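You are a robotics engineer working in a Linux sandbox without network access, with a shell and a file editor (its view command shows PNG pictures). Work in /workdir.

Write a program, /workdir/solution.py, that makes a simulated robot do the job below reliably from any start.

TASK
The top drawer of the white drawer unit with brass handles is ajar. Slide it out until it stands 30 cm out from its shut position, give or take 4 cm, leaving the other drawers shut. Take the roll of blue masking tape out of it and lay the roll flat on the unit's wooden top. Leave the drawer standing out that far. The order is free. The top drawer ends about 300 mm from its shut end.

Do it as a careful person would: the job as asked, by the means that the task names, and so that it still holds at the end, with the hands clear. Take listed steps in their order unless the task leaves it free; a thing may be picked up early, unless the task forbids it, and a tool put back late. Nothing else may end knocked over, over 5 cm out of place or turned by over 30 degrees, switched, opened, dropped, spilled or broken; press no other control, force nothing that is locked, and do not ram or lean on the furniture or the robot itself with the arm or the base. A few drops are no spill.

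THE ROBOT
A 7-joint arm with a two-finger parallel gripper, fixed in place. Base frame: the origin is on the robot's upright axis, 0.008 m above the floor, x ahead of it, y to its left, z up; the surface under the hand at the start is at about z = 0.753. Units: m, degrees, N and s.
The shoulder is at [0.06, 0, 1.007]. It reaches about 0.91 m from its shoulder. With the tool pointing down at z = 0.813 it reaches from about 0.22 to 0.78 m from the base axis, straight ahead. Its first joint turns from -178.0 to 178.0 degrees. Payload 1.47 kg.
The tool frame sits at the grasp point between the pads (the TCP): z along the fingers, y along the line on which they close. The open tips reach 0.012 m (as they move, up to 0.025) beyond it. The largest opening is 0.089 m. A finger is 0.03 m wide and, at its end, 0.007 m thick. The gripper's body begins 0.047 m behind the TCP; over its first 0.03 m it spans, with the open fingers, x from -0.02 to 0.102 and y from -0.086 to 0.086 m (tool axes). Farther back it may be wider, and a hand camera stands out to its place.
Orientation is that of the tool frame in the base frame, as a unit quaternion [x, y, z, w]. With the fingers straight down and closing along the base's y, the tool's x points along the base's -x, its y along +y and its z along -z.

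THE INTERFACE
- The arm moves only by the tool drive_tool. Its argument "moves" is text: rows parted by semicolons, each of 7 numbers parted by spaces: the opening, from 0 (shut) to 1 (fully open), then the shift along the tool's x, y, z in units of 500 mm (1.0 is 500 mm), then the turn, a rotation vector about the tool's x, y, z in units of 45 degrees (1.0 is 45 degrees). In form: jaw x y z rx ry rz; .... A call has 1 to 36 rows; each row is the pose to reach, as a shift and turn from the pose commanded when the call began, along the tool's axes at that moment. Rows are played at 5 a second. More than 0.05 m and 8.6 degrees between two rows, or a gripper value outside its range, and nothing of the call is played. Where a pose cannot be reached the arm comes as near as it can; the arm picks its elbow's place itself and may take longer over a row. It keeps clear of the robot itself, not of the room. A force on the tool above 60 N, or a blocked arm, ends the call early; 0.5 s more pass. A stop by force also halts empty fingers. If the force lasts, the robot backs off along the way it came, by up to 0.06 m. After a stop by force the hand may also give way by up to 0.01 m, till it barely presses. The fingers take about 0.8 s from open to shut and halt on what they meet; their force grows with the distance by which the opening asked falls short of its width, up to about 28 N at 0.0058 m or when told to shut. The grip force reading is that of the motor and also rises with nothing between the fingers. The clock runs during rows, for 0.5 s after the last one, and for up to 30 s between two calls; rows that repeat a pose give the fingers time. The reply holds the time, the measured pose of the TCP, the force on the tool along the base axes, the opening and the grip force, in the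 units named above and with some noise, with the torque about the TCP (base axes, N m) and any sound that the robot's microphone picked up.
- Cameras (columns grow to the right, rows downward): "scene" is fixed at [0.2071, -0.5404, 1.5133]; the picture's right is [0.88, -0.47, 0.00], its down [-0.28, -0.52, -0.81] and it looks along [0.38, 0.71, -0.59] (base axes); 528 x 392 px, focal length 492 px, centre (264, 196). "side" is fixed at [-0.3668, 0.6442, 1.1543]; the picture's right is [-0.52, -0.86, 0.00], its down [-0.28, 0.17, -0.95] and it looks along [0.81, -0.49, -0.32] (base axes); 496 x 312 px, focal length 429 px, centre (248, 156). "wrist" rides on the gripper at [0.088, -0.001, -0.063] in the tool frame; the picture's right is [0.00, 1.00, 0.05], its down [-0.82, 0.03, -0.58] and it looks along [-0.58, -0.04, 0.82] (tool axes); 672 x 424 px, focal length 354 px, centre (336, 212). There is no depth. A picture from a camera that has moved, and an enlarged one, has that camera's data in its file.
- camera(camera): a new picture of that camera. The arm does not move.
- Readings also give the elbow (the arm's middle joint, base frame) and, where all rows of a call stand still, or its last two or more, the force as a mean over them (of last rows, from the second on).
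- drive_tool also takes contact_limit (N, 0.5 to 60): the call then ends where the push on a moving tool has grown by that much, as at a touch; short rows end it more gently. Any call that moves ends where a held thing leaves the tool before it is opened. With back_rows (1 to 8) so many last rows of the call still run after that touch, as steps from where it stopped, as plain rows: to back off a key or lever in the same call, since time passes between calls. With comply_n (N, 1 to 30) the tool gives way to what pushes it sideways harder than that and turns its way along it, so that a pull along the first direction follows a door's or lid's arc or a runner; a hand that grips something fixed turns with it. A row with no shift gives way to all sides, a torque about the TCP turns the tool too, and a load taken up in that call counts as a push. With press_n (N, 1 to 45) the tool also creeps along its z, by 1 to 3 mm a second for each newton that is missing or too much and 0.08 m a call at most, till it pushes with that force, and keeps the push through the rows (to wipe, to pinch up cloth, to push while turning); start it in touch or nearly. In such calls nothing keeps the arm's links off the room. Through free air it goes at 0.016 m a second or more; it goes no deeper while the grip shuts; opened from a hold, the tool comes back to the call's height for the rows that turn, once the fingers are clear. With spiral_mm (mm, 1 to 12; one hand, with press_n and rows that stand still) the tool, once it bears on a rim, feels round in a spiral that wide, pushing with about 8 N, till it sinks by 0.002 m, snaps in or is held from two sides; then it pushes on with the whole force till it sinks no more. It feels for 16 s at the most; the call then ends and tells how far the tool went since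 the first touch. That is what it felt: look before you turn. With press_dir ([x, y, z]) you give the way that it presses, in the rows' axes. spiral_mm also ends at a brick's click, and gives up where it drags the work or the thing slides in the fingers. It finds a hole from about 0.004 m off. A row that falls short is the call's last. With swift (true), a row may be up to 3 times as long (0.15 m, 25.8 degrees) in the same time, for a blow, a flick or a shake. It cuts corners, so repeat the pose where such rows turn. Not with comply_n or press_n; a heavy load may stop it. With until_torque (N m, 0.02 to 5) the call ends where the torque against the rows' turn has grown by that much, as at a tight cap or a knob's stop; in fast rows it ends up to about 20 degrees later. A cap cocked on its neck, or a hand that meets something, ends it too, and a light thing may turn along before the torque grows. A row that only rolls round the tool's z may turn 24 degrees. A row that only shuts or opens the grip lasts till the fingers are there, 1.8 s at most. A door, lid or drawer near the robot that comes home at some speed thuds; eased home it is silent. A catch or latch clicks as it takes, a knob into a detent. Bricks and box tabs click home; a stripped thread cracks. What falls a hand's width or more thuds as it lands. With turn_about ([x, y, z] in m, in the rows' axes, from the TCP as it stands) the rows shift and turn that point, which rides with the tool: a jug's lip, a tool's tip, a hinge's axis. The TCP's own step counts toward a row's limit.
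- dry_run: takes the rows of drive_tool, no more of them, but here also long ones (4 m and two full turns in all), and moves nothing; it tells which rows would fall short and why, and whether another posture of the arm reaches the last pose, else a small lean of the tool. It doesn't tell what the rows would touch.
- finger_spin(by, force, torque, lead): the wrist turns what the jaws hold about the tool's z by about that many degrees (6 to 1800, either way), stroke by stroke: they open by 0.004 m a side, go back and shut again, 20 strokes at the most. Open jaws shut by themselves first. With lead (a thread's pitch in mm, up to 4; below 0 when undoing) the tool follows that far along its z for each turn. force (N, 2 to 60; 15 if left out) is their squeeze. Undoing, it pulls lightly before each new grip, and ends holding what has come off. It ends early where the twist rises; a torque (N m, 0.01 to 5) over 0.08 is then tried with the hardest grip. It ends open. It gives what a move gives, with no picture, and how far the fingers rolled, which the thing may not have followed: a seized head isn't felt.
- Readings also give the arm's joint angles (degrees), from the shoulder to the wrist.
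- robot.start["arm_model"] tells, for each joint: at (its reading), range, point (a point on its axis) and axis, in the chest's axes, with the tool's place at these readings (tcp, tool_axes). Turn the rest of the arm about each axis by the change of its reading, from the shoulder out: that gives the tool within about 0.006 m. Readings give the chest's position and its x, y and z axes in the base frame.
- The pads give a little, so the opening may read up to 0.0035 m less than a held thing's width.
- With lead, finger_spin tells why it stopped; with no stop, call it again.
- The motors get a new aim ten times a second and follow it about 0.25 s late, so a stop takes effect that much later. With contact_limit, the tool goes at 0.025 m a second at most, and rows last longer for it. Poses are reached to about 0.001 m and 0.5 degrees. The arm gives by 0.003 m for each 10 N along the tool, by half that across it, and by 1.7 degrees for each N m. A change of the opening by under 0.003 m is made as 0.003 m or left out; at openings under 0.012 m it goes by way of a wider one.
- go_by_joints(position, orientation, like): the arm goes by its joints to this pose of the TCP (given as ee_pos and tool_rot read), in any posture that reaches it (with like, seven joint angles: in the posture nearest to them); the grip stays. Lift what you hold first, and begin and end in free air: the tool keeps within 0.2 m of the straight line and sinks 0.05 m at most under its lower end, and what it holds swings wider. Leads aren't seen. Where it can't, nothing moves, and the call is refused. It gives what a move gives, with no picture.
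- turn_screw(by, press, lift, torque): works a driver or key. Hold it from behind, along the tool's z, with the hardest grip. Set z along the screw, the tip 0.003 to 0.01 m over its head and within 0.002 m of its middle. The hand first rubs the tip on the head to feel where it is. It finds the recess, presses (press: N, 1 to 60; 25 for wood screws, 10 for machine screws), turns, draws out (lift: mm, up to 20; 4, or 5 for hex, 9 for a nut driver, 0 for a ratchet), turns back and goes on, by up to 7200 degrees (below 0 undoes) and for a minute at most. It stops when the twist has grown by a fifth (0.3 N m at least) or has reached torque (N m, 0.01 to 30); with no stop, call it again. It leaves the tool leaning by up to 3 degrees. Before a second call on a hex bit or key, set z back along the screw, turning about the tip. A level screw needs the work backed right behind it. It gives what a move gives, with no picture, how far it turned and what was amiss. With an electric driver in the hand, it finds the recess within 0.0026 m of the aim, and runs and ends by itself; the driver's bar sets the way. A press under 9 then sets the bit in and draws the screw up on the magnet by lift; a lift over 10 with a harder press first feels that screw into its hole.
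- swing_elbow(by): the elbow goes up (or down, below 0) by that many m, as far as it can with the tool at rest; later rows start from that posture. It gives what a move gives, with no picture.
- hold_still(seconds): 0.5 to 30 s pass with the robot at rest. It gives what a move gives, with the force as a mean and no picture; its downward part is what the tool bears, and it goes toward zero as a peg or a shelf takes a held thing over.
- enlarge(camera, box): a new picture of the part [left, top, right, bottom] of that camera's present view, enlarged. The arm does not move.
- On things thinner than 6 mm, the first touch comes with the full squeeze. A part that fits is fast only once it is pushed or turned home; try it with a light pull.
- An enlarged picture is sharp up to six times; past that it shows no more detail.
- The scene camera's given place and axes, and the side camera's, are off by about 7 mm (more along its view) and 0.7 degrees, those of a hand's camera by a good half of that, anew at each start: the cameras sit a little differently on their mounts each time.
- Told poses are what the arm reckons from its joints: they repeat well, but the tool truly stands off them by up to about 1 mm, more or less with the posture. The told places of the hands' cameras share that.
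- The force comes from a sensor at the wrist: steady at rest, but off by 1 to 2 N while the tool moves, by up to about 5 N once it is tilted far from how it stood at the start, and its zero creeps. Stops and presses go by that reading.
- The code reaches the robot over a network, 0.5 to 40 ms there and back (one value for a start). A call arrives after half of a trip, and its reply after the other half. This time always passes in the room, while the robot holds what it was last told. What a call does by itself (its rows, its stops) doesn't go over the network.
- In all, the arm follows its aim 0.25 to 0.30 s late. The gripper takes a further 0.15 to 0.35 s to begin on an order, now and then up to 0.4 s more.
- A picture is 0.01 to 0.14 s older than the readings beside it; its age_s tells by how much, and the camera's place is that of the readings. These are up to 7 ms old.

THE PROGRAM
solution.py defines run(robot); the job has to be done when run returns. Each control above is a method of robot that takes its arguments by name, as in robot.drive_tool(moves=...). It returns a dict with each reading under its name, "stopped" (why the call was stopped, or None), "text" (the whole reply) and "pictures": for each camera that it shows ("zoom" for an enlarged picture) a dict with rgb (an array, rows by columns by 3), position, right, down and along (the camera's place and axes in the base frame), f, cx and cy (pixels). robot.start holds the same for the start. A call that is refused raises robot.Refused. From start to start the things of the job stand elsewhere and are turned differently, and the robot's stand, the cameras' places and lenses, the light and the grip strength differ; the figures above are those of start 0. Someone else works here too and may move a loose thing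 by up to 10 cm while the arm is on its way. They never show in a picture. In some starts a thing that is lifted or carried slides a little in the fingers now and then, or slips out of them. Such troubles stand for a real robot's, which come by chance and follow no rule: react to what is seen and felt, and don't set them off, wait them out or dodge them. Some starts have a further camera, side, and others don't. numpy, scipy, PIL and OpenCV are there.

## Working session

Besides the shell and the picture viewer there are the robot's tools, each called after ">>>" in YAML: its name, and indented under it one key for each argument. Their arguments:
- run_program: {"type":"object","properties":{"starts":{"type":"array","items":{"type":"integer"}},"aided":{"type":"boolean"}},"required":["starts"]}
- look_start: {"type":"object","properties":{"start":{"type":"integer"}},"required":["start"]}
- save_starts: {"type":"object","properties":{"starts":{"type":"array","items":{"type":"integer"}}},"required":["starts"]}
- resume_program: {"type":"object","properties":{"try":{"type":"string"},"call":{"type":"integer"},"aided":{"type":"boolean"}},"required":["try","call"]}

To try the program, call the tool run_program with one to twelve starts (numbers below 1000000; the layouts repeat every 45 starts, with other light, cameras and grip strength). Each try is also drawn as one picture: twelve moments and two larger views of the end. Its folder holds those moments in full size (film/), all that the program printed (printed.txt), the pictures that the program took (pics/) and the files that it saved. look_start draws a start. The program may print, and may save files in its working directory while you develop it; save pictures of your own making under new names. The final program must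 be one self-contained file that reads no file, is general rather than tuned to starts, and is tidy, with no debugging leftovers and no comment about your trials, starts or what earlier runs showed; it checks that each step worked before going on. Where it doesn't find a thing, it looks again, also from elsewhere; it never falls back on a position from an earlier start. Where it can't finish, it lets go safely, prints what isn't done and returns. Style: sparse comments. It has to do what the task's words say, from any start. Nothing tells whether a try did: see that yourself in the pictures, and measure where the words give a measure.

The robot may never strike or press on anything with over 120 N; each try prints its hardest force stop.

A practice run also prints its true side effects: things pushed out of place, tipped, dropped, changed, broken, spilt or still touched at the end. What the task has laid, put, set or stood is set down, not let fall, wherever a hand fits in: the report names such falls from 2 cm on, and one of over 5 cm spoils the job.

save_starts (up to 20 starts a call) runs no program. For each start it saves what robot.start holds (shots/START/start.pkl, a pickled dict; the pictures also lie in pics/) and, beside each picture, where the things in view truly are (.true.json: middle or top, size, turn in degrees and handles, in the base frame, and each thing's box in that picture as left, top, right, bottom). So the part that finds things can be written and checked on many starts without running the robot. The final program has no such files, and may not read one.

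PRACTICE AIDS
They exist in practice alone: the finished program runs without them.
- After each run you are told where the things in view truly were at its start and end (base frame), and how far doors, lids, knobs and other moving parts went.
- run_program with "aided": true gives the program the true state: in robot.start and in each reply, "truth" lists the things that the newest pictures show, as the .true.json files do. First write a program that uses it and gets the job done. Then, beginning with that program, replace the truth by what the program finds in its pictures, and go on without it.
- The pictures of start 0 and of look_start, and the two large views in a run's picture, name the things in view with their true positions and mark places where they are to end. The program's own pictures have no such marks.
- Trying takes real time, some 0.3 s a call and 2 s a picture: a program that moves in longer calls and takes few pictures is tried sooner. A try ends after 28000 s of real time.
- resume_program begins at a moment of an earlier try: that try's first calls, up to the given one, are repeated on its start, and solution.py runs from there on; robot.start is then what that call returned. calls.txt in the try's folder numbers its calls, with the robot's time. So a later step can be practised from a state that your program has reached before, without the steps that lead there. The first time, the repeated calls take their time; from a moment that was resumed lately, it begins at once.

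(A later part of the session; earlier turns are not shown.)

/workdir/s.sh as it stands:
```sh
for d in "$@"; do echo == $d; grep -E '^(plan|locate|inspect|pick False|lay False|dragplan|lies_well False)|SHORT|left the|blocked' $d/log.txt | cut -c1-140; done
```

>>> run_program:
  starts: [2,5,14,15,8,18]
  aided: true

```text
start 2: the program ran to its end; ended at 190 s after 115 calls; force stops 0; side effects: weighing cup was pushed out of place; picture: runs/028_start2/film.png
truly, at the start (base frame, m): top drawer middle [0.639, 0.385, 0.674], slid to 0.06 (shut 0.0, open 0.475); masking tape middle [0.569, 0.405, 0.675], turned 102.0 degrees; top of the drawer unit top [0.771, 0.4, 0.768], turned -84.0 degrees; kitchen scale tare button middle [0.573, 0.294, 0.787], slid to -0.0 (shut 0.0, open 0.002); weighing cup middle [0.535, 0.506, 0.793], turned -119.0 degrees
truly, at the end (base frame, m): top drawer middle [0.402, 0.358, 0.674], slid to 0.299 (shut 0.0, open 0.475); masking tape middle [0.547, 0.404, 0.78], turned 158.0 degrees; top of the drawer unit top [0.771, 0.4, 0.768], turned -84.0 degrees; kitchen scale tare button middle [0.573, 0.294, 0.787], slid to -0.0 (shut 0.0, open 0.002); clothes peg's jaw middle [0.374, 0.248, 0.672], turned to -0.0 degrees (shut 0.0, open 14.0); clothes peg's jaw middle [0.403, 0.251, 0.672], turned to -0.0 degrees (shut 0.0, open 14.0); weighing cup middle [0.521, 0.583, 0.793], turned -136.0 degrees; clothes peg middle [0.373, 0.254, 0.665], turned -79.0 degrees; clothes peg's jaw middle [0.434, 0.255, 0.672], turned to -0.0 degrees (shut 0.0, open 14.0); clothes peg middle [0.403, 0.257, 0.665], turned -88.0 degrees; clothes peg middle [0.433, 0.261, 0.665], turned -76.0 degrees; pencil middle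 [0.433, 0.52, 0.666], turned 6.0 degrees; ruler middle [0.527, 0.434, 0.664], turned -5.0 degrees; kitchen scale middle [0.675, 0.288, 0.777], turned -126.0 degrees
truly, parts that move: top drawer slides from 0 (shut) to 475 (open) mm: 60 at the start, 59.3 to 299 on the way, 299 at the end; kitchen scale tare button slides from 0 (shut) to 2 (open) mm: -0 at the start, -0 to -0 on the way, -0 at the end; dial turns from 0 (shut) to 355 (open) degrees: 0 at the start, 0 to 0 on the way, 0 at the end; curing box lid turns from 0 (shut) to 105 (open) degrees: -0 at the start, -0 to -0 on the way, -0 at the end; turntable platter turns from 0 (shut) to 360 (open) degrees: 0 at the start, 0 to 0 on the way, 0 at the end; clothes peg's jaw turns from 0 (shut) to 14 (open) degrees: -0 at the start, -0 to -0 on the way, -0 at the end; clothes peg's jaw turns from 0 (shut) to 14 (open) degrees: -0 at the start, -0 to -0 on the way, -0 at the end; clothes peg's jaw turns from 0 (shut) to 14 (open) degrees: -0 at the start, -0 to -0 on the way, -0 at the end
Done: the roll lies on the top and the drawer stands 30 cm out.

start 5: the program ran to its end; ended at 59 s after 38 calls; force stops 0; side effects: none; picture: runs/028_start5/film.png
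truly, at the start (base frame, m): top drawer middle [0.661, 0.203, 0.692], slid to 0.06 (shut 0.0, open 0.475); top of the drawer unit top [0.793, 0.199, 0.786], turned -92.0 degrees
truly, at the end (base frame, m): top drawer middle [0.419, 0.212, 0.692], slid to 0.3017 (shut 0.0, open 0.475); masking tape middle [0.426, 0.173, 0.692], turned -150.0 degrees; top of the drawer unit top [0.793, 0.199, 0.786], turned -92.0 degrees; kitchen scale tare button middle [0.53, 0.082, 0.805], slid to -0.0 (shut 0.0, open 0.002); ruler middle [0.426, 0.296, 0.682], turned 27.0 degrees; clothes peg's jaw middle [0.32, 0.109, 0.69], turned to -0.0 degrees (shut 0.0, open 14.0); clothes peg's jaw middle [0.289, 0.11, 0.69], turned to -0.0 degrees (shut 0.0, open 14.0); kitchen scale middle [0.614, 0.139, 0.795], turned -88.0 degrees; clothes peg middle [0.319, 0.115, 0.683], turned -84.0 degrees; pencil middle [0.338, 0.365, 0.684], turned -2.0 degrees; clothes peg's jaw middle [0.26, 0.111, 0.69], turned to -0.0 degrees (shut 0.0, open 14.0); clothes peg middle [0.289, 0.116, 0.683], turned -96.0 degrees; clothes peg middle [0.259, 0.117, 0.683], turned -87.0 degrees; weighing cup middle [0.651, 0.316, 0.811], turned -134.0 degrees
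truly, parts that move: top drawer slides from 0 (shut) to 475 (open) mm: 60 at the start, 59.6 to 301.7 on the way, 301.7 at the end; kitchen scale tare button slides from 0 (shut) to 2 (open) mm: -0 at the start, -0 to -0 on the way, -0 at the end; clothes peg's jaw turns from 0 (shut) to 14 (open) degrees: -0 at the start, -0 to -0 on the way, -0 at the end; dial turns from 0 (shut) to 355 (open) degrees: 0 at the start, 0 to 0 on the way, 0 at the end; curing box lid turns from 0 (shut) to 105 (open) degrees: -0 at the start, -0 to -0 on the way, -0 at the end; turntable platter turns from 0 (shut) to 360 (open) degrees: 0 at the start, 0 to 0 on the way, 0 at the end; second drawer slides from 0 (shut) to 475 (open) mm: 0 at the start, 0 to 0 on the way, 0 at the end; clothes peg's jaw turns from 0 (shut) to 14 (open) degrees: -0 at the start, -0 to -0 on the way, -0 at the end
Stopped: there is no safe way to take the roll and lay it down
Not done: the roll of tape doesn't lie flat on the unit's top.

start 14: the program ran to its end; ended at 123 s after 68 calls; force stops 0; side effects: masking tape tipped; picture: runs/028_start14/film.png
truly, at the start (base frame, m): top drawer middle [0.69, 0.287, 0.681], slid to 0.06 (shut 0.0, open 0.475); top of the drawer unit top [0.823, 0.296, 0.774], turned -86.0 degrees; weighing cup middle [0.648, 0.369, 0.799], turned -46.0 degrees; model grit tub lid middle [0.76, 0.418, 0.829], turned -82.0 degrees; clothes peg's jaw middle [0.568, 0.2, 0.678], turned to -0.0 degrees (shut 0.0, open 14.0); clothes peg middle [0.567, 0.206, 0.671], turned -81.0 degrees; pencil middle [0.621, 0.459, 0.672], turned 4.0 degrees; model grit tub middle [0.763, 0.419, 0.802], turned -82.0 degrees; kitchen scale tare button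 middle [0.646, 0.076, 0.793], slid to -0.0 (shut 0.0, open 0.002)
truly, at the end (base frame, m): 
truly, parts that move: top drawer slides from 0 (shut) to 475 (open) mm: 60 at the start, 57.5 to 298.8 on the way, 298.8 at the end; clothes peg's jaw turns from 0 (shut) to 14 (open) degrees: -0 at the start, -0 to -0 on the way, -0 at the end; kitchen scale tare button slides from 0 (shut) to 2 (open) mm: -0 at the start, -0 to -0 on the way, -0 at the end; dial turns from 0 (shut) to 355 (open) degrees: 0 at the start, 0 to 0 on the way, 0 at the end; curing box lid turns from 0 (shut) to 105 (open) degrees: -0 at the start, -0 to -0 on the way, -0 at the end; turntable platter turns from 0 (shut) to 360 (open) degrees: 0 at the start, 0 to 0 on the way, 0 at the end; clothes peg's jaw turns from 0 (shut) to 14 (open) degrees: -0 at the start, -0 to -0 on the way, -0 at the end; clothes peg's jaw turns from 0 (shut) to 14 (open) degrees: -0 at the start, -0 to -0 on the way, -0 at the end
Done: the roll lies on the top and the drawer stands 30 cm out.

start 15: the program ran to its end; ended at 122 s after 68 calls; force stops 0; side effects: none; picture: runs/028_start15/film.png
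truly, at the start (base frame, m): top drawer middle [0.704, 0.279, 0.685], slid to 0.06 (shut 0.0, open 0.475); masking tape middle [0.635, 0.256, 0.687], turned 102.0 degrees; kitchen scale middle [0.69, 0.238, 0.788], turned -96.0 degrees; clothes peg's jaw middle [0.603, 0.13, 0.683], turned to -0.0 degrees (shut 0.0, open 14.0); clothes peg middle [0.604, 0.137, 0.676], turned -95.0 degrees; clothes peg's jaw middle [0.634, 0.13, 0.683], turned to -0.0 degrees (shut 0.0, open 14.0)
truly, at the end (base frame, m): top drawer middle [0.462, 0.283, 0.685], slid to 0.3019 (shut 0.0, open 0.475); masking tape middle [0.847, 0.106, 0.792], turned 93.0 degrees; kitchen scale tare button middle [0.599, 0.192, 0.798], slid to -0.0 (shut 0.0, open 0.002); ruler middle [0.475, 0.348, 0.675], turned -1.0 degrees; pencil middle [0.388, 0.427, 0.677], turned 4.0 degrees; clothes peg's jaw middle [0.392, 0.134, 0.683], turned to -0.0 degrees (shut 0.0, open 14.0); clothes peg's jaw middle [0.361, 0.134, 0.683], turned to -0.0 degrees (shut 0.0, open 14.0); clothes peg's jaw middle [0.332, 0.134, 0.683], turned to -0.0 degrees (shut 0.0, open 14.0); clothes peg middle [0.392, 0.14, 0.676], turned -83.0 degrees; clothes peg middle [0.362, 0.14, 0.676], turned -95.0 degrees; kitchen scale middle [0.69, 0.238, 0.788], turned -96.0 degrees; clothes peg middle [0.332, 0.141, 0.676], turned -86.0 degrees; weighing cup middle [0.702, 0.43, 0.804], turned -62.0 degrees
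truly, parts that move: top drawer slides from 0 (shut) to 475 (open) mm: 60 at the start, 60 to 301.9 on the way, 301.9 at the end; clothes peg's jaw turns from 0 (shut) to 14 (open) degrees: -0 at the start, -0 to -0 on the way, -0 at the end; clothes peg's jaw turns from 0 (shut) to 14 (open) degrees: -0 at the start, -0 to -0 on the way, -0 at the end; kitchen scale tare button slides from 0 (shut) to 2 (open) mm: -0 at the start, -0 to -0 on the way, -0 at the end; dial turns from 0 (shut) to 355 (open) degrees: 0 at the start, 0 to 0 on the way, 0 at the end; curing box lid turns from 0 (shut) to 105 (open) degrees: -0 at the start, -0 to -0 on the way, -0 at the end; turntable platter turns from 0 (shut) to 360 (open) degrees: 0 at the start, 0 to 0 on the way, 0 at the end; third drawer slides from 0 (shut) to 475 (open) mm: 0 at the start, 0 to 0 on the way, 0 at the end
Done: the roll lies on the top and the drawer stands 30 cm out.

start 8: the program ran to its end; ended at 170 s after 93 calls; force stops 0; side effects: masking tape tipped; picture: runs/028_start8/film.png
truly, at the start (base frame, m): top drawer middle [0.643, 0.29, 0.675], slid to 0.06 (shut 0.0, open 0.475); top of the drawer unit top [0.775, 0.291, 0.769], turned -90.0 degrees
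truly, at the end (base frame, m): top drawer middle [0.402, 0.289, 0.675], slid to 0.3006 (shut 0.0, open 0.475); masking tape middle [0.551, 0.291, 0.782], turned -108.0 degrees; top of the drawer unit top [0.775, 0.291, 0.769], turned -90.0 degrees; clothes peg's jaw middle [0.329, 0.205, 0.672], turned to -0.0 degrees (shut 0.0, open 14.0); clothes peg's jaw middle [0.303, 0.207, 0.672], turned to -0.0 degrees (shut 0.0, open 14.0); weighing cup middle [0.591, 0.389, 0.794], turned -93.0 degrees; clothes peg's jaw middle [0.275, 0.207, 0.672], turned to -0.0 degrees (shut 0.0, open 14.0); clothes peg middle [0.326, 0.211, 0.666], turned -65.0 degrees; clothes peg middle [0.303, 0.213, 0.666], turned -90.0 degrees; kitchen scale tare button middle [0.584, 0.183, 0.788], slid to -0.0 (shut 0.0, open 0.002); clothes peg middle [0.274, 0.213, 0.666], turned -85.0 degrees; ruler middle [0.402, 0.41, 0.664], turned 12.0 degrees; pencil middle [0.343, 0.463, 0.667], turned 0.0 degrees; model grit tub lid middle [0.7, 0.379, 0.823], turned -101.0 degrees; model grit tub middle [0.703, 0.378, 0.796], turned -101.0 degrees; kitchen scale middle [0.686, 0.187, 0.778], turned -120.0 degrees
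truly, parts that move: top drawer slides from 0 (shut) to 475 (open) mm: 60 at the start, 59.2 to 331.9 on the way, 300.6 at the end; kitchen scale tare button slides from 0 (shut) to 2 (open) mm: -0 at the start, -0 to -0 on the way, -0 at the end; dial turns from 0 (shut) to 355 (open) degrees: 0 at the start, 0 to 0 on the way, 0 at the end; curing box lid turns from 0 (shut) to 105 (open) degrees: -0 at the start, -0 to -0 on the way, -0 at the end; turntable platter turns from 0 (shut) to 360 (open) degrees: 0 at the start, 0 to 0 on the way, 0 at the end; second drawer slides from 0 (shut) to 475 (open) mm: 0 at the start, 0 to 0 on the way, 0 at the end; clothes peg's jaw turns from 0 (shut) to 14 (open) degrees: -0 at the start, -0 to -0 on the way, -0 at the end; clothes peg's jaw turns from 0 (shut) to 14 (open) degrees: -0 at the start, -0 to -0 on the way, -0 at the end
Done: the roll lies on the top and the drawer stands 30 cm out.

start 18: the program ran to its end; ended at 188 s after 110 calls; force stops 0; side effects: none; picture: runs/028_start18/film.png
truly, at the start (base frame, m): top drawer middle [0.678, 0.201, 0.685], slid to 0.06 (shut 0.0, open 0.475); top of the drawer unit top [0.81, 0.186, 0.779], turned -97.0 degrees; kitchen scale tare button middle [0.561, 0.05, 0.798], slid to -0.0 (shut 0.0, open 0.002); kitchen scale middle [0.631, 0.124, 0.788], turned -76.0 degrees; turntable switch middle [0.52, -0.198, 0.78], turned to -7.0 degrees (shut -7.0, open 7.0); turntable platter middle [0.627, -0.211, 0.796], turned to 0.0 degrees (shut 0.0, open 360.0); display turntable middle [0.623, -0.21, 0.776], turned -97.0 degrees; model grit tub lid middle [0.737, 0.334, 0.833], turned -149.0 degrees; weighing cup middle [0.631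, 0.394, 0.804], turned -138.0 degrees; model grit tub middle [0.738, 0.331, 0.806], turned -149.0 degrees; teaspoon middle [0.832, 0.057, 0.786], turned -73.0 degrees
truly, at the end (base frame, m): top drawer middle [0.438, 0.229, 0.685], slid to 0.3016 (shut 0.0, open 0.475); masking tape middle [0.829, 0.227, 0.791], turned -98.0 degrees; top of the drawer unit top [0.81, 0.186, 0.779], turned -97.0 degrees; clothes peg's jaw middle [0.363, 0.131, 0.683], turned to -0.0 degrees (shut 0.0, open 14.0); clothes peg's jaw middle [0.334, 0.134, 0.683], turned to -0.0 degrees (shut 0.0, open 14.0); clothes peg's jaw middle [0.394, 0.127, 0.683], turned to -0.0 degrees (shut 0.0, open 14.0); kitchen scale tare button middle [0.561, 0.05, 0.798], slid to -0.0 (shut 0.0, open 0.002); clothes peg middle [0.364, 0.137, 0.676], turned -101.0 degrees; clothes peg middle [0.334, 0.141, 0.676], turned -92.0 degrees; clothes peg middle [0.394, 0.134, 0.676], turned -89.0 degrees; pencil middle [0.433, 0.381, 0.677], turned -7.0 degrees; ruler middle [0.505, 0.29, 0.674], turned 3.0 degrees; weighing cup middle [0.631, 0.394, 0.804], turned -138.0 degrees; kitchen scale middle [0.631, 0.124, 0.788], turned -76.0 degrees; model grit tub lid middle [0.737, 0.334, 0.833], turned -149.0 degrees; model grit tub middle [0.738, 0.331, 0.806], turned -149.0 degrees
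truly, parts that move: top drawer slides from 0 (shut) to 475 (open) mm: 60 at the start, 59.7 to 343.8 on the way, 301.6 at the end; kitchen scale tare button slides from 0 (shut) to 2 (open) mm: -0 at the start, -0 to -0 on the way, -0 at the end; turntable switch turns from -7 (shut) to 7 (open) degrees: -7 at the start, -7 to -7 on the way, -7 at the end; turntable platter turns from 0 (shut) to 360 (open) degrees: 0 at the start, 0 to 0 on the way, 0 at the end; dial turns from 0 (shut) to 355 (open) degrees: 0 at the start, 0 to 0 on the way, 0 at the end; curing box lid turns from 0 (shut) to 105 (open) degrees: -0 at the start, -0 to -0 on the way, -0 at the end; third drawer slides from 0 (shut) to 475 (open) mm: 0 at the start, 0 to 0 on the way, 0 at the end; clothes peg's jaw turns from 0 (shut) to 14 (open) degrees: -0 at the start, -0 to -0 on the way, -0 at the end
Done: the roll lies on the top and the drawer stands 30 cm out.
```

```bash
cd /workdir && cat src/*.py trace.py > solution.py; sh s.sh runs/028_*
```

```text
== runs/028_start14
locate_roll [-0.064 -0.022 -0.105  0.058] opening 0.300 
plan ((110, 20), (30, 20), array([0.064, 0.   , 0.   , 0.058]), 'h 0.095') 2.1s
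locate DROP at -0.012 [-0.01  -0.012  0.035]
locate_roll [-0.161  0.03  -0.105  0.058] opening 0.300 
plan ((-10, 20), (90, 20), array([0.208, 0.018, 0.   , 0.058]), 'h 0.095') 1.4s
inspect_top [0.214 0.016 0.004 0.058] opening 0.300 
== runs/028_start15
locate_roll [-0.152 -0.026 -0.105  0.059] opening 0.299 
plan ((120, 35), (15, 35), array([ 0.31 , -0.174,  0.   ,  0.059]), 'h 0.055') 1.3s
locate DROP at 0.05 [ 0.052 -0.092  0.055]
locate_roll [-0.064 -0.098 -0.105  0.059] opening 0.299 
plan ((-50, 20), (-30, 20), array([ 0.304, -0.174,  0.   ,  0.059]), 'h 0.055') 2.1s
inspect_top [ 0.304 -0.17   0.004  0.06 ] opening 0.299 
== runs/028_start18
locate_roll [ 0.002 -0.095 -0.105  0.057] opening 0.299 
locate_roll [-0.04  -0.094 -0.105  0.057] opening 0.342 
plan ((60, 35), (60, 35), array([0.31 , 0.024, 0.   , 0.057]), 'h 0.075') 1.2s
locate DROP at 0.05 [ 0.054 -0.055  0.055]
inspect_top [ 0.055 -0.051  0.018  0.057] opening 0.342 
locate_roll [ 0.055 -0.051  0.018  0.057] opening 0.342 
plan ((0, 35), (30, 35), array([0.304, 0.042, 0.   , 0.057]), 'h 0.096') 2.3s
inspect_top [0.305 0.044 0.    0.057] opening 0.342 
== runs/028_start2
locate_roll [-0.148  0.031 -0.105  0.054] opening 0.300 
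plan ((10, 20), (30, 20), array([0.172, 0.108, 0.   , 0.054]), 'h 0.095') 2.5s
locate DROP at 0.05 [0.054 0.079 0.095]
inspect_top [ 0.046  0.057 -0.001  0.055] opening 0.300 
locate_roll [ 0.046  0.057 -0.001  0.055] opening 0.300 
plan ((30, 20), (30, 20), array([0.172, 0.108, 0.   , 0.055]), 'h 0.095') 2.4s
pick False opening 0.300 
inspect_top [ 0.125  0.114 -0.002  0.055] opening 0.300 
locate_roll [ 0.125  0.114 -0.002  0.055] opening 0.300 
plan ((-10, 0), (-15, 0), array([0.064, 0.03 , 0.   , 0.055]), 'h 0.095') 0.7s
inspect_top [0.069 0.03  0.    0.055] opening 0.300 
== runs/028_start5
locate_roll [-0.074 -0.041 -0.105  0.055] opening 0.300 
plan None 1.0s
== runs/028_start8
locate_roll [ 0.02   0.05  -0.105  0.058] opening 0.300 
locate_roll [-0.009  0.05  -0.105  0.058] opening 0.330 
plan ((-30, 35), (-15, 35), array([ 0.388, -0.162,  0.   ,  0.058]), 'h 0.055') 1.2s
locate DROP at -0.012 [-0.01   0.021  0.063]
locate_roll [-0.131 -0.048 -0.105  0.058] opening 0.330 
plan ((10, 20), (30, 20), array([0.064, 0.006, 0.   , 0.058]), 'h 0.095') 1.9s
inspect_top [0.069 0.002 0.002 0.058] opening 0.330 
```

```bash
cd /workdir && wc -l src/*.py && ls && ls runs | tail -20
```

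```text
   55 src/a_head.py
  128 src/b_view.py
  176 src/c_maps.py
  178 src/d_plan.py
  108 src/e_arm.py
  331 src/f_job.py
  976 total
dev.py
dev2.py
dev3.py
drop.py
fits.pkl
good_025.py
good_026.py
good_027_final.py
head.py
kin.py
ov.py
pics
probe_lib.py
runs
s.sh
shots
solution.py
src
start0
t1.py
t10.py
t11.py
t12.py
t13.py
t14.py
t15.py
t16.py
t17.py
t18.py
t19.py
t2.py
t20.py
t21.py
t22.py
t23.py
t3.py
t4.py
t5.py
t6.py
t7.py
t8.py
t9.py
trace.py
truefits.pkl
tt.py
025_start6
025_start9
026_start19
026_start54
027_start1
027_start21
027_start22
027_start23
027_start24
027_start25
027_start26
027_start27
027_start28
027_start29
028_start14
028_start15
028_start18
028_start2
028_start5
028_start8
```

```bash
cd /workdir && cat src/a_head.py src/b_view.py src/c_maps.py
```

```text
"""Open the top drawer to 30 cm and lay the roll of tape from it on the unit's top.

Planning is done in the unit's frame: its origin is the middle of the wooden top's
front edge, x points into the unit, y to the left and z up.
"""
import itertools

import cv2
import numpy as np
from scipy import ndimage
from scipy.optimize import least_squares
from scipy.spatial.transform import Rotation

GOAL = 0.30
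UP = np.array([0.0, 0.0, 1.0])
CELL = 0.003

# The drawer unit.
ROUGH_HEIGHT = 0.777
TOP_HALF, TOP_DEPTH, TOP_THICK = 0.236, 0.57, 0.016
PANEL_HALF, PANEL_THICK, PANEL_TOP, PANEL_SHUT = 0.223, 0.018, -0.022, 0.0148
BOX_HALF, BOX_WALL, BOX_TOP, BOX_LENGTH, FLOOR = 0.178, 0.012, -0.048, 0.48, -0.105
RAIL_FRONT, RAIL_BOTTOM = 0.024, -0.036

# The roll: usual radius; height, hole and cardboard rim as shares of the radius.
ROLL_RADIUS, ROLL_HEIGHT, ROLL_HOLE, ROLL_CORE = 0.056, 0.44, 0.66, 0.72

# The hand.
JAW_MAX, TIP, FINGER_HALF = 0.089, 0.025, 0.015
CORNER = np.array([-FINGER_HALF, 0.0, TIP])
PINCH_OPENING, TIP_GAP, MAX_STRETCH, UNDER_TOP = 0.045, 0.0045, 0.632, 0.078

# Where the hand goes to look at the top: position, heading and lean.
TOP_VIEWS = (((0.12, 0.08, 0.27), 10, 38), ((0.21, -0.09, 0.25), 0, 38))


class Failure(Exception):
    pass


def turn_z(angle):
    c, s = np.cos(angle), np.sin(angle)
    return np.array([[c, -s, 0], [s, c, 0], [0, 0, 1]])


def attitude(heading, lean=0.0):
    """Fingers down and leaning toward the heading, which is the camera's side."""
    turn = Rotation.from_euler("ZY", [heading, -lean], degrees=True)
    return turn.as_matrix() @ np.diag([1.0, -1.0, -1.0])


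def disc(radius):
    return cv2.getStructuringElement(cv2.MORPH_ELLIPSE, (2 * radius + 1, 2 * radius + 1))


class View:
    """A wrist picture as log brightness, warmth (red over blue) and greenness."""

    def __init__(self, picture, tcp, tool_axes, width):
        self.position = np.array(picture["position"], float)
        self.axes = np.array([picture["right"], picture["down"], picture["along"]], float).T
        self.f = picture["f"]
        self.centre = np.array([picture["cx"], picture["cy"]], float)
        rgb = cv2.GaussianBlur(np.asarray(picture["rgb"], np.float32), (0, 0), 0.8)
        r, g, b = np.log(rgb + 8).transpose(2, 0, 1)
        self.colour = np.dstack([(r + g + b) / 3, r - b, g - (r + b) / 2])
        for side in (-1, 1):
            finger = np.array([[x, side * (width / 2 + y), z] for x in (-0.02, 0.02)
                               for y, z in ((-0.005, 0.027), (0.015, 0.027), (-0.005, -0.05), (0.05, -0.05))])
            outline = self.project(tcp + finger @ tool_axes.T).astype(np.int32)
            cv2.fillConvexPoly(self.colour, cv2.convexHull(outline), (np.nan,) * 3)

    def pose(self, fit=None):
        """The camera in the base frame or, corrected by a fit, in the unit's frame."""
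        if fit is None:
            return self.position, self.axes
        back = turn_z(fit[3]).T
        return (back @ (self.position + self.axes @ fit[4:7] - fit[:3]),
                back @ self.axes @ Rotation.from_rotvec(fit[7:10]).as_matrix())

    def project(self, points, fit=None):
        position, axes = self.pose(fit)
        local = (points - position) @ axes
        return self.centre + self.f * local[..., :2] / np.maximum(local[..., 2:], 1e-3)

    def read(self, points, fit=None):
        """Colours at an array (rows, columns, 3) of points; NaN where they aren't in view."""
        uv = (self.project(points, fit) - 0.5).clip(-9, 9999).astype(np.float32)
        return cv2.remap(self.colour, uv, None, cv2.INTER_LINEAR, borderValue=(np.nan,) * 3)


def grid(xs, ys, z):
    x, y = np.meshgrid(xs, ys, indexing="ij")
    return np.dstack([x, y, np.full_like(x, z)])


def search_unit(views, shoulder):
    """Best match for a wooden edge facing the robot, with a white panel and a brass handle ahead."""
    cell = 0.004
    plane = grid(np.arange(0.15, 0.9, cell), np.arange(-0.75, 0.75, cell), ROUGH_HEIGHT - shoulder[2])

    def mean(image, x0, x1, y0, y1):
        size = (max(1, round((y1 - y0) / cell)), max(1, round((x1 - x0) / cell)))
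        shift = np.float32([[1, 0, -round((y0 + y1) / 2 / cell)], [0, 1, -round((x0 + x1) / 2 / cell)]])
        return cv2.warpAffine(cv2.blur(image, size, borderType=cv2.BORDER_CONSTANT), shift, image.shape[::-1])

    def rise(image, axis):
        return np.roll(image, -1, axis) - np.roll(image, 1, axis)

    best = (-np.inf, None)
    for yaw in np.radians(np.arange(-90, 90, 1.5)):
        points = shoulder + plane @ turn_z(yaw).T
        total, count = 0, 0
        for view in views:
            light, warm, _ = view.read(points).transpose(2, 0, 1)
            across, along = (np.abs(rise(light, axis)) + np.abs(rise(warm, axis)) for axis in (1, 0))
            ridge = np.tanh((light - np.roll(light, -5, 0)) / 0.3) + 0.5 * np.tanh((light - np.roll(light, 5, 0)) / 0.2)
            brass = warm - np.maximum(np.roll(warm, 20, 1), np.roll(warm, -20, 1))
            cues = [np.tanh(rise(warm, 0) / 0.2), np.tanh((across - along) / 0.4), ridge, np.tanh(brass / 0.3).clip(0)]
            total, count = total + np.nan_to_num(cues), count + np.isfinite(cues)
        front, sides, ridge, brass = total / np.maximum(count, 1)
        panel = mean(ridge, -0.006, 0.006, -PANEL_HALF, PANEL_HALF) + mean(brass, -0.028, -0.012, -0.03, 0.03)
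        ahead = np.array([np.roll(panel, k, 0) for k in range(5, 28)])
        score = (2 * mean(front, 0, 0, -TOP_HALF, TOP_HALF) + ahead.max(axis=0)
                 + sum(0.5 * mean(sides, 0, 0.15, y, y) for y in (-TOP_HALF, TOP_HALF)))
        i, j = np.unravel_index(score.argmax(), score.shape)
        if score[i, j] > best[0]:
            opening = PANEL_SHUT + cell * (5 + ahead[:, i, j].argmax())
            best = (score[i, j], np.r_[points[i, j], yaw, np.zeros(6), opening])
    return best


def unit_edges(eye, opening):
    """Points on the unit's outline: place, outward normal, colour cue and whether they ride with the drawer."""
    wood, white = (0.3, 1.0, 0.0), (1.0, -0.5, 0.0)
    panel = PANEL_SHUT - opening
    front = -TOP_THICK if eye[0] < 0 else 0.0
    lines = [((0, -0.22, front), (0, 0.22, front), (-1, 0, 0), wood, 0, 30)]
    for side in (-1, 1):
        z = -TOP_THICK if side * eye[1] > TOP_HALF else 0.0
        x, y = panel + side * PANEL_THICK / 2, side * PANEL_HALF
        lines += [((0.01, side * TOP_HALF, z), (0.4, side * TOP_HALF, z), (0, side, 0), wood, 0, 30),
                  ((x, -0.2, PANEL_TOP), (x, 0.2, PANEL_TOP), (side, 0, 0), white, 1, 20),
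                  ((panel - 0.003, y, PANEL_TOP), (panel + 0.003, y, PANEL_TOP), (0, side, 0), white, 1, 3)]
    rows = [(point, normal, cue, rides) for a, b, normal, cue, rides, count in lines
            for point in np.linspace(a, b, count)]
    return [np.array(column, float) for column in zip(*rows)]


def refine_unit(views, fit, height=None):
    """Fit to the pictures' edges: origin (3), yaw, the camera's shift (3) and turn (3) on its mount, opening."""
    if height is not None:
        fit = np.r_[fit[:2], height, fit[3:]]
    for reach in (0.016, 0.010, 0.006, 0.004):
        offsets = np.arange(-reach, reach + 1e-6, 0.0005)
        matches = []
        for view in views:
            points, normals, cues, rides = unit_edges(view.pose(fit)[0], fit[10])
            tangents = np.cross(UP, normals)
            scan = points[:, None] + offsets[:, None] * normals[:, None]
            contrast = np.mean([view.read(scan + (t * tangents - 0.001 * normals)[:, None], fit)
                                - view.read(scan + (t * tangents + 0.001 * normals)[:, None], fit)
                                for t in (-0.003, 0, 0.003)], axis=0)
            contrast = (contrast * cues[:, None]).sum(axis=2)
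            found = points + offsets[contrast.argmax(axis=1), None] * normals
            pixels = view.project(found, fit)
            across = (view.project(found + 0.01 * tangents, fit) - pixels)[:, ::-1] * (1, -1)
            across /= np.linalg.norm(across, axis=1, keepdims=True) + 1e-9
            keep = contrast.max(axis=1) > 0.05
            matches.append((view, points[keep], np.outer(rides[keep], (1, 0, 0)), pixels[keep], across[keep]))

        def residuals(trial):
            misses = [((view.project(points + slide * (fit[10] - trial[10]), trial) - pixels) * across).sum(axis=1)
                      for view, points, slide, pixels, across in matches]
            felt = 0.0 if height is None else (trial[2] - height) / 0.003
            return np.concatenate(misses + [np.tile(np.r_[felt, trial[4:7] / 0.012, trial[7:10] / 0.018], 100)])

        result = least_squares(residuals, fit, loss="cauchy", f_scale=reach * 200, x_scale=0.01)
        fit = result.x
    misses = result.fun[:-700]
    return fit, (np.abs(misses) < 1.5).sum() / max(len(misses), 60)


def furniture(opening):
    """The unit as boxes, each a low and a high corner."""
    inner = PANEL_SHUT - opening + PANEL_THICK / 2
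    boxes = [((0, -TOP_HALF, -TOP_THICK), (TOP_DEPTH, TOP_HALF, 0)),
             ((RAIL_FRONT, -TOP_HALF, RAIL_BOTTOM), (TOP_DEPTH, TOP_HALF, 0)),
             ((inner - PANEL_THICK, -PANEL_HALF, -0.2), (inner, PANEL_HALF, PANEL_TOP)),
             ((inner, -BOX_HALF, -0.2), (inner + BOX_WALL, BOX_HALF, BOX_TOP))]
    for side in (-1, 1):
        boxes += [((inner, side * BOX_HALF, -0.2), (TOP_DEPTH, side * (BOX_HALF + BOX_WALL), BOX_TOP)),
                  ((RAIL_FRONT, side * (BOX_HALF + BOX_WALL), -0.2), (TOP_DEPTH, side * TOP_HALF, 0))]
    return np.sort(np.array(boxes, float), axis=1)


def box_distance(points, boxes):
    nearest = np.inf
    for low, high in boxes:
        outside = np.maximum(low - points, points - high)
        nearest = np.minimum(nearest, np.linalg.norm(outside.clip(0), axis=-1) + outside.max(axis=-1).clip(None, 0))
    return nearest


def hidden(eye, points, boxes):
    covered = np.zeros(points.shape[:-1], bool)
    rays = points - eye + 1e-9
    for low, high in boxes:
        a, b = (low - 0.002 - eye) / rays, (high + 0.002 - eye) / rays
        enter, leave = np.minimum(a, b).max(axis=-1), np.maximum(a, b).min(axis=-1)
        covered |= (enter < leave) & (enter < 1) & (leave > 0)
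    return covered


class Clutter:
    """Loose things on a level surface, as masks over a grid with the height of each."""

    def __init__(self, points, layers):
        self.corner = points[0, 0]
        self.layers = [(CELL * (ndimage.distance_transform_edt(~mask) - ndimage.distance_transform_edt(mask)), height)
                       for mask, height in layers if mask.any()]

    def distance(self, points):
        local = points - self.corner
        nearest = np.full(points.shape[:-1], 1.0)
        for field, height in self.layers:
            cells = np.rint(local[..., :2] / CELL).astype(int)
            inside = cells.clip(0, np.array(field.shape) - 1)
            beside = field[inside[..., 0], inside[..., 1]] + CELL * np.abs(cells - inside).max(axis=-1)
            above = local[..., 2] - height
            gap = np.hypot(beside.clip(0), above.clip(0)) + np.maximum(beside, above).clip(None, 0)
            nearest = np.minimum(nearest, gap)
        return np.where(local[..., 2] < -0.012, 1.0, nearest)


def morph(mask, operation, radius):
    return cv2.morphologyEx(mask.astype(np.uint8), operation, disc(radius)) > 0


def map_top(views, fit):
    """Whatever shows as smooth wood in one of the views is free."""
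    points = grid(np.arange(0.006, 0.52, CELL), np.arange(0.008 - TOP_HALF, TOP_HALF - 0.007, CELL), 0.0)
    free, dark = (np.zeros(points.shape[:2], bool) for _ in range(2))
    for view in views:
        colour = view.read(points, fit)
        seen = np.isfinite(colour[..., 0])
        if seen.sum() < 2000:
            continue
        wood = np.median(colour[colour[..., 1] > np.nanpercentile(colour[..., 1], 60)], axis=0)
        light, warm, green = (colour - wood).transpose(2, 0, 1).astype(np.float32)
        smooth = cv2.GaussianBlur(np.nan_to_num(light), (0, 0), 1.2) / (cv2.GaussianBlur(np.float32(seen), (0, 0), 1.2) + 1e-6)
        other = (np.abs(warm) > 0.26) | (np.abs(green) > 0.15) | (np.abs(light - smooth) > 0.06)
        other = ndimage.binary_fill_holes(morph(other, cv2.MORPH_CLOSE, 3))
        labels, _ = ndimage.label(other, np.ones((3, 3)))
        other &= np.bincount(labels.ravel())[labels] > 5
        free |= seen & ~other
        dark |= (light < -0.3) & (warm < -0.26)
    taken = ~morph(free, cv2.MORPH_OPEN, 6)
    scale = morph(morph(ndimage.binary_fill_holes(dark & taken), cv2.MORPH_OPEN, 15), cv2.MORPH_DILATE, 8)
    vessels = morph(morph(taken & ~scale, cv2.MORPH_OPEN, 6), cv2.MORPH_DILATE, 2)
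    bottles = taken & (points[..., 0] > 0.42)
    return Clutter(points, [(taken, 0.021), (vessels, 0.065), (bottles, 0.25)])


def roll_depths(eye, points, roll):
    """For rays through points on the level of the roll's top: how far inside its outline, and outside its core."""
    x, y, level, radius = roll
    start = points[..., :2] - (x, y)
    run = (points - eye)[..., :2] * ROLL_HEIGHT * radius / (eye[2] - points[..., 2:])
    along = (-(start * run).sum(axis=-1) / ((run * run).sum(axis=-1) + 1e-12)).clip(0, 1)
    return (radius - np.linalg.norm(start + along[..., None] * run, axis=-1),
            np.linalg.norm(start, axis=-1) - ROLL_CORE * radius)


def onto_roll(eye, rays, roll):
    return eye + rays * (roll[2] + ROLL_HEIGHT * roll[3] - eye[2]) / rays[..., 2:]


def map_floor(views, fit, opening, roll):
    """Coloured things on the drawer's white floor, apart from the roll."""
    points = grid(np.arange(RAIL_FRONT + BOX_WALL - opening, 0.1, CELL), np.arange(-BOX_HALF, BOX_HALF, CELL), FLOOR)
    free, taken = (np.zeros(points.shape[:2], bool) for _ in range(2))
    for view in views:
        eye = view.pose(fit)[0]
        colour = view.read(points, fit)
        seen = np.isfinite(colour[..., 0]) & ~hidden(eye, points, furniture(opening))
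        seen &= roll_depths(eye, onto_roll(eye, points - eye, roll), roll)[0] < -0.002
        if seen.sum() > 500:
            other = colour[..., 1] > np.percentile(colour[..., 1][seen], 40) + 0.35
            free |= seen & ~morph(other, cv2.MORPH_DILATE, 1)
            taken |= seen & other
    taken &= ~free
    ruler = morph(morph(taken, cv2.MORPH_OPEN, 4), cv2.MORPH_DILATE, 3)
    return Clutter(points, [(taken, 0.003), (morph(taken & ~ruler, cv2.MORPH_DILATE, 1), 0.015)])


def find_roll(views, fit, white, opening, level, radius=None, near=None):
    """The roll as (x, y, level of its underside, radius) and the quality of the match, or (None, 0)."""
    sights = []
    for view in views:
        eye, axes = view.pose(fit)
        colour = view.colour[1::3, 1::3] - white
        v, u = np.mgrid[1.5:view.colour.shape[0]:3, 1.5:view.colour.shape[1]:3]
        rays = np.dstack([u - view.centre[0], v - view.centre[1], np.full_like(u, view.f)]) @ axes.T
        blue = ((-colour[..., 1] / 2 - colour[..., 2] - 0.3) / 0.2).clip(0, 1)
        points = onto_roll(eye, rays, (0, 0, level, radius or ROLL_RADIUS))
        keep = np.isfinite(blue) & (rays[..., 2] < 0) & ~hidden(eye, points, furniture(opening))
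        keep &= (np.abs(points[..., 1]) < TOP_HALF + 0.04) & (points[..., 0] < TOP_DEPTH)
        keep &= points[..., 0] > (-opening if level < RAIL_BOTTOM else -0.05)
        sights.append((eye, rays[keep], blue[keep], points[keep, :2]))
    spots = np.vstack([points[blue > 0.9] for _, _, blue, points in sights])
    if near is not None:
        spots = spots[np.linalg.norm(spots - near[:2], axis=1) < 0.09]
    if len(spots) < 30:
        return None, 0.0
    some = spots[::len(spots) // 200 + 1]
    close = np.linalg.norm(some[:, None] - some, axis=2) < 0.11
    seed = some[close[close.sum(axis=1).argmax()]].mean(axis=0)
    for k, (eye, rays, blue, points) in enumerate(sights):
        keep = np.flatnonzero(np.linalg.norm(points - seed, axis=1) < 0.125)
        keep = keep[np.linspace(0, len(keep) - 1, min(len(keep), 5000)).astype(int)]
        sights[k] = eye, rays[keep], blue[keep]
    observed = np.concatenate([blue for _, _, blue in sights])

    def render(roll, soft=0.001):
        depths = [np.minimum(*roll_depths(eye, onto_roll(eye, rays, roll), roll)) for eye, rays, _ in sights]
        return 0.5 + 0.5 * np.tanh(np.concatenate(depths) / soft)

    def residuals(roll, soft):
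        ties = (roll[2:] - (level, radius or ROLL_RADIUS)) / (0.002 if len(views) > 1 else 0.0001, 0.0002 if radius else 0.001)
        return np.r_[render(roll, soft) - observed, ties]

    steps = np.arange(-0.06, 0.061, 0.01)
    roll = min((np.r_[seed + (dx, dy), level, radius or ROLL_RADIUS] for dx in steps for dy in steps),
               key=lambda trial: np.square(render(trial, 0.004) - observed).sum())
    for soft in (0.003, 0.001):
        roll = least_squares(residuals, roll, args=(soft,), x_scale=0.01, bounds=((-1, -1, level - 0.002, 0), 1)).x
    model = render(roll)
    quality = np.minimum(model, observed).sum() / np.maximum(model, observed).sum()
    return (roll, quality) if quality > 0.45 and 0.045 < roll[3] < 0.068 else (None, 0.0)


def measure_opening(view, fit, expected):
    """The opening, from the bright upper face of the front panel with the room beyond it; or None."""
    openings = np.arange(max(0.03, expected - 0.15), expected + 0.1, 0.001)

    def strip(offset):
        return view.read(grid(PANEL_SHUT - openings + offset, np.arange(-0.21, 0.21, 0.005), PANEL_TOP), fit)

    def share(evidence):
        return np.nansum(np.tanh(evidence), axis=1) / np.isfinite(evidence).sum(axis=1).clip(30)

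    outer = strip(-0.006) - strip(-0.012)
    inner = strip(0.006) - strip(0.012)
    beyond = np.maximum(np.linalg.norm(outer[..., 1:], axis=2) / 0.08, outer[..., 0] / 0.5)
    score = 2 * share(beyond) + share(inner[..., 0] / 0.15) - np.abs(openings - expected)
    return openings[score.argmax()] if score.max() > 2.0 else None
```

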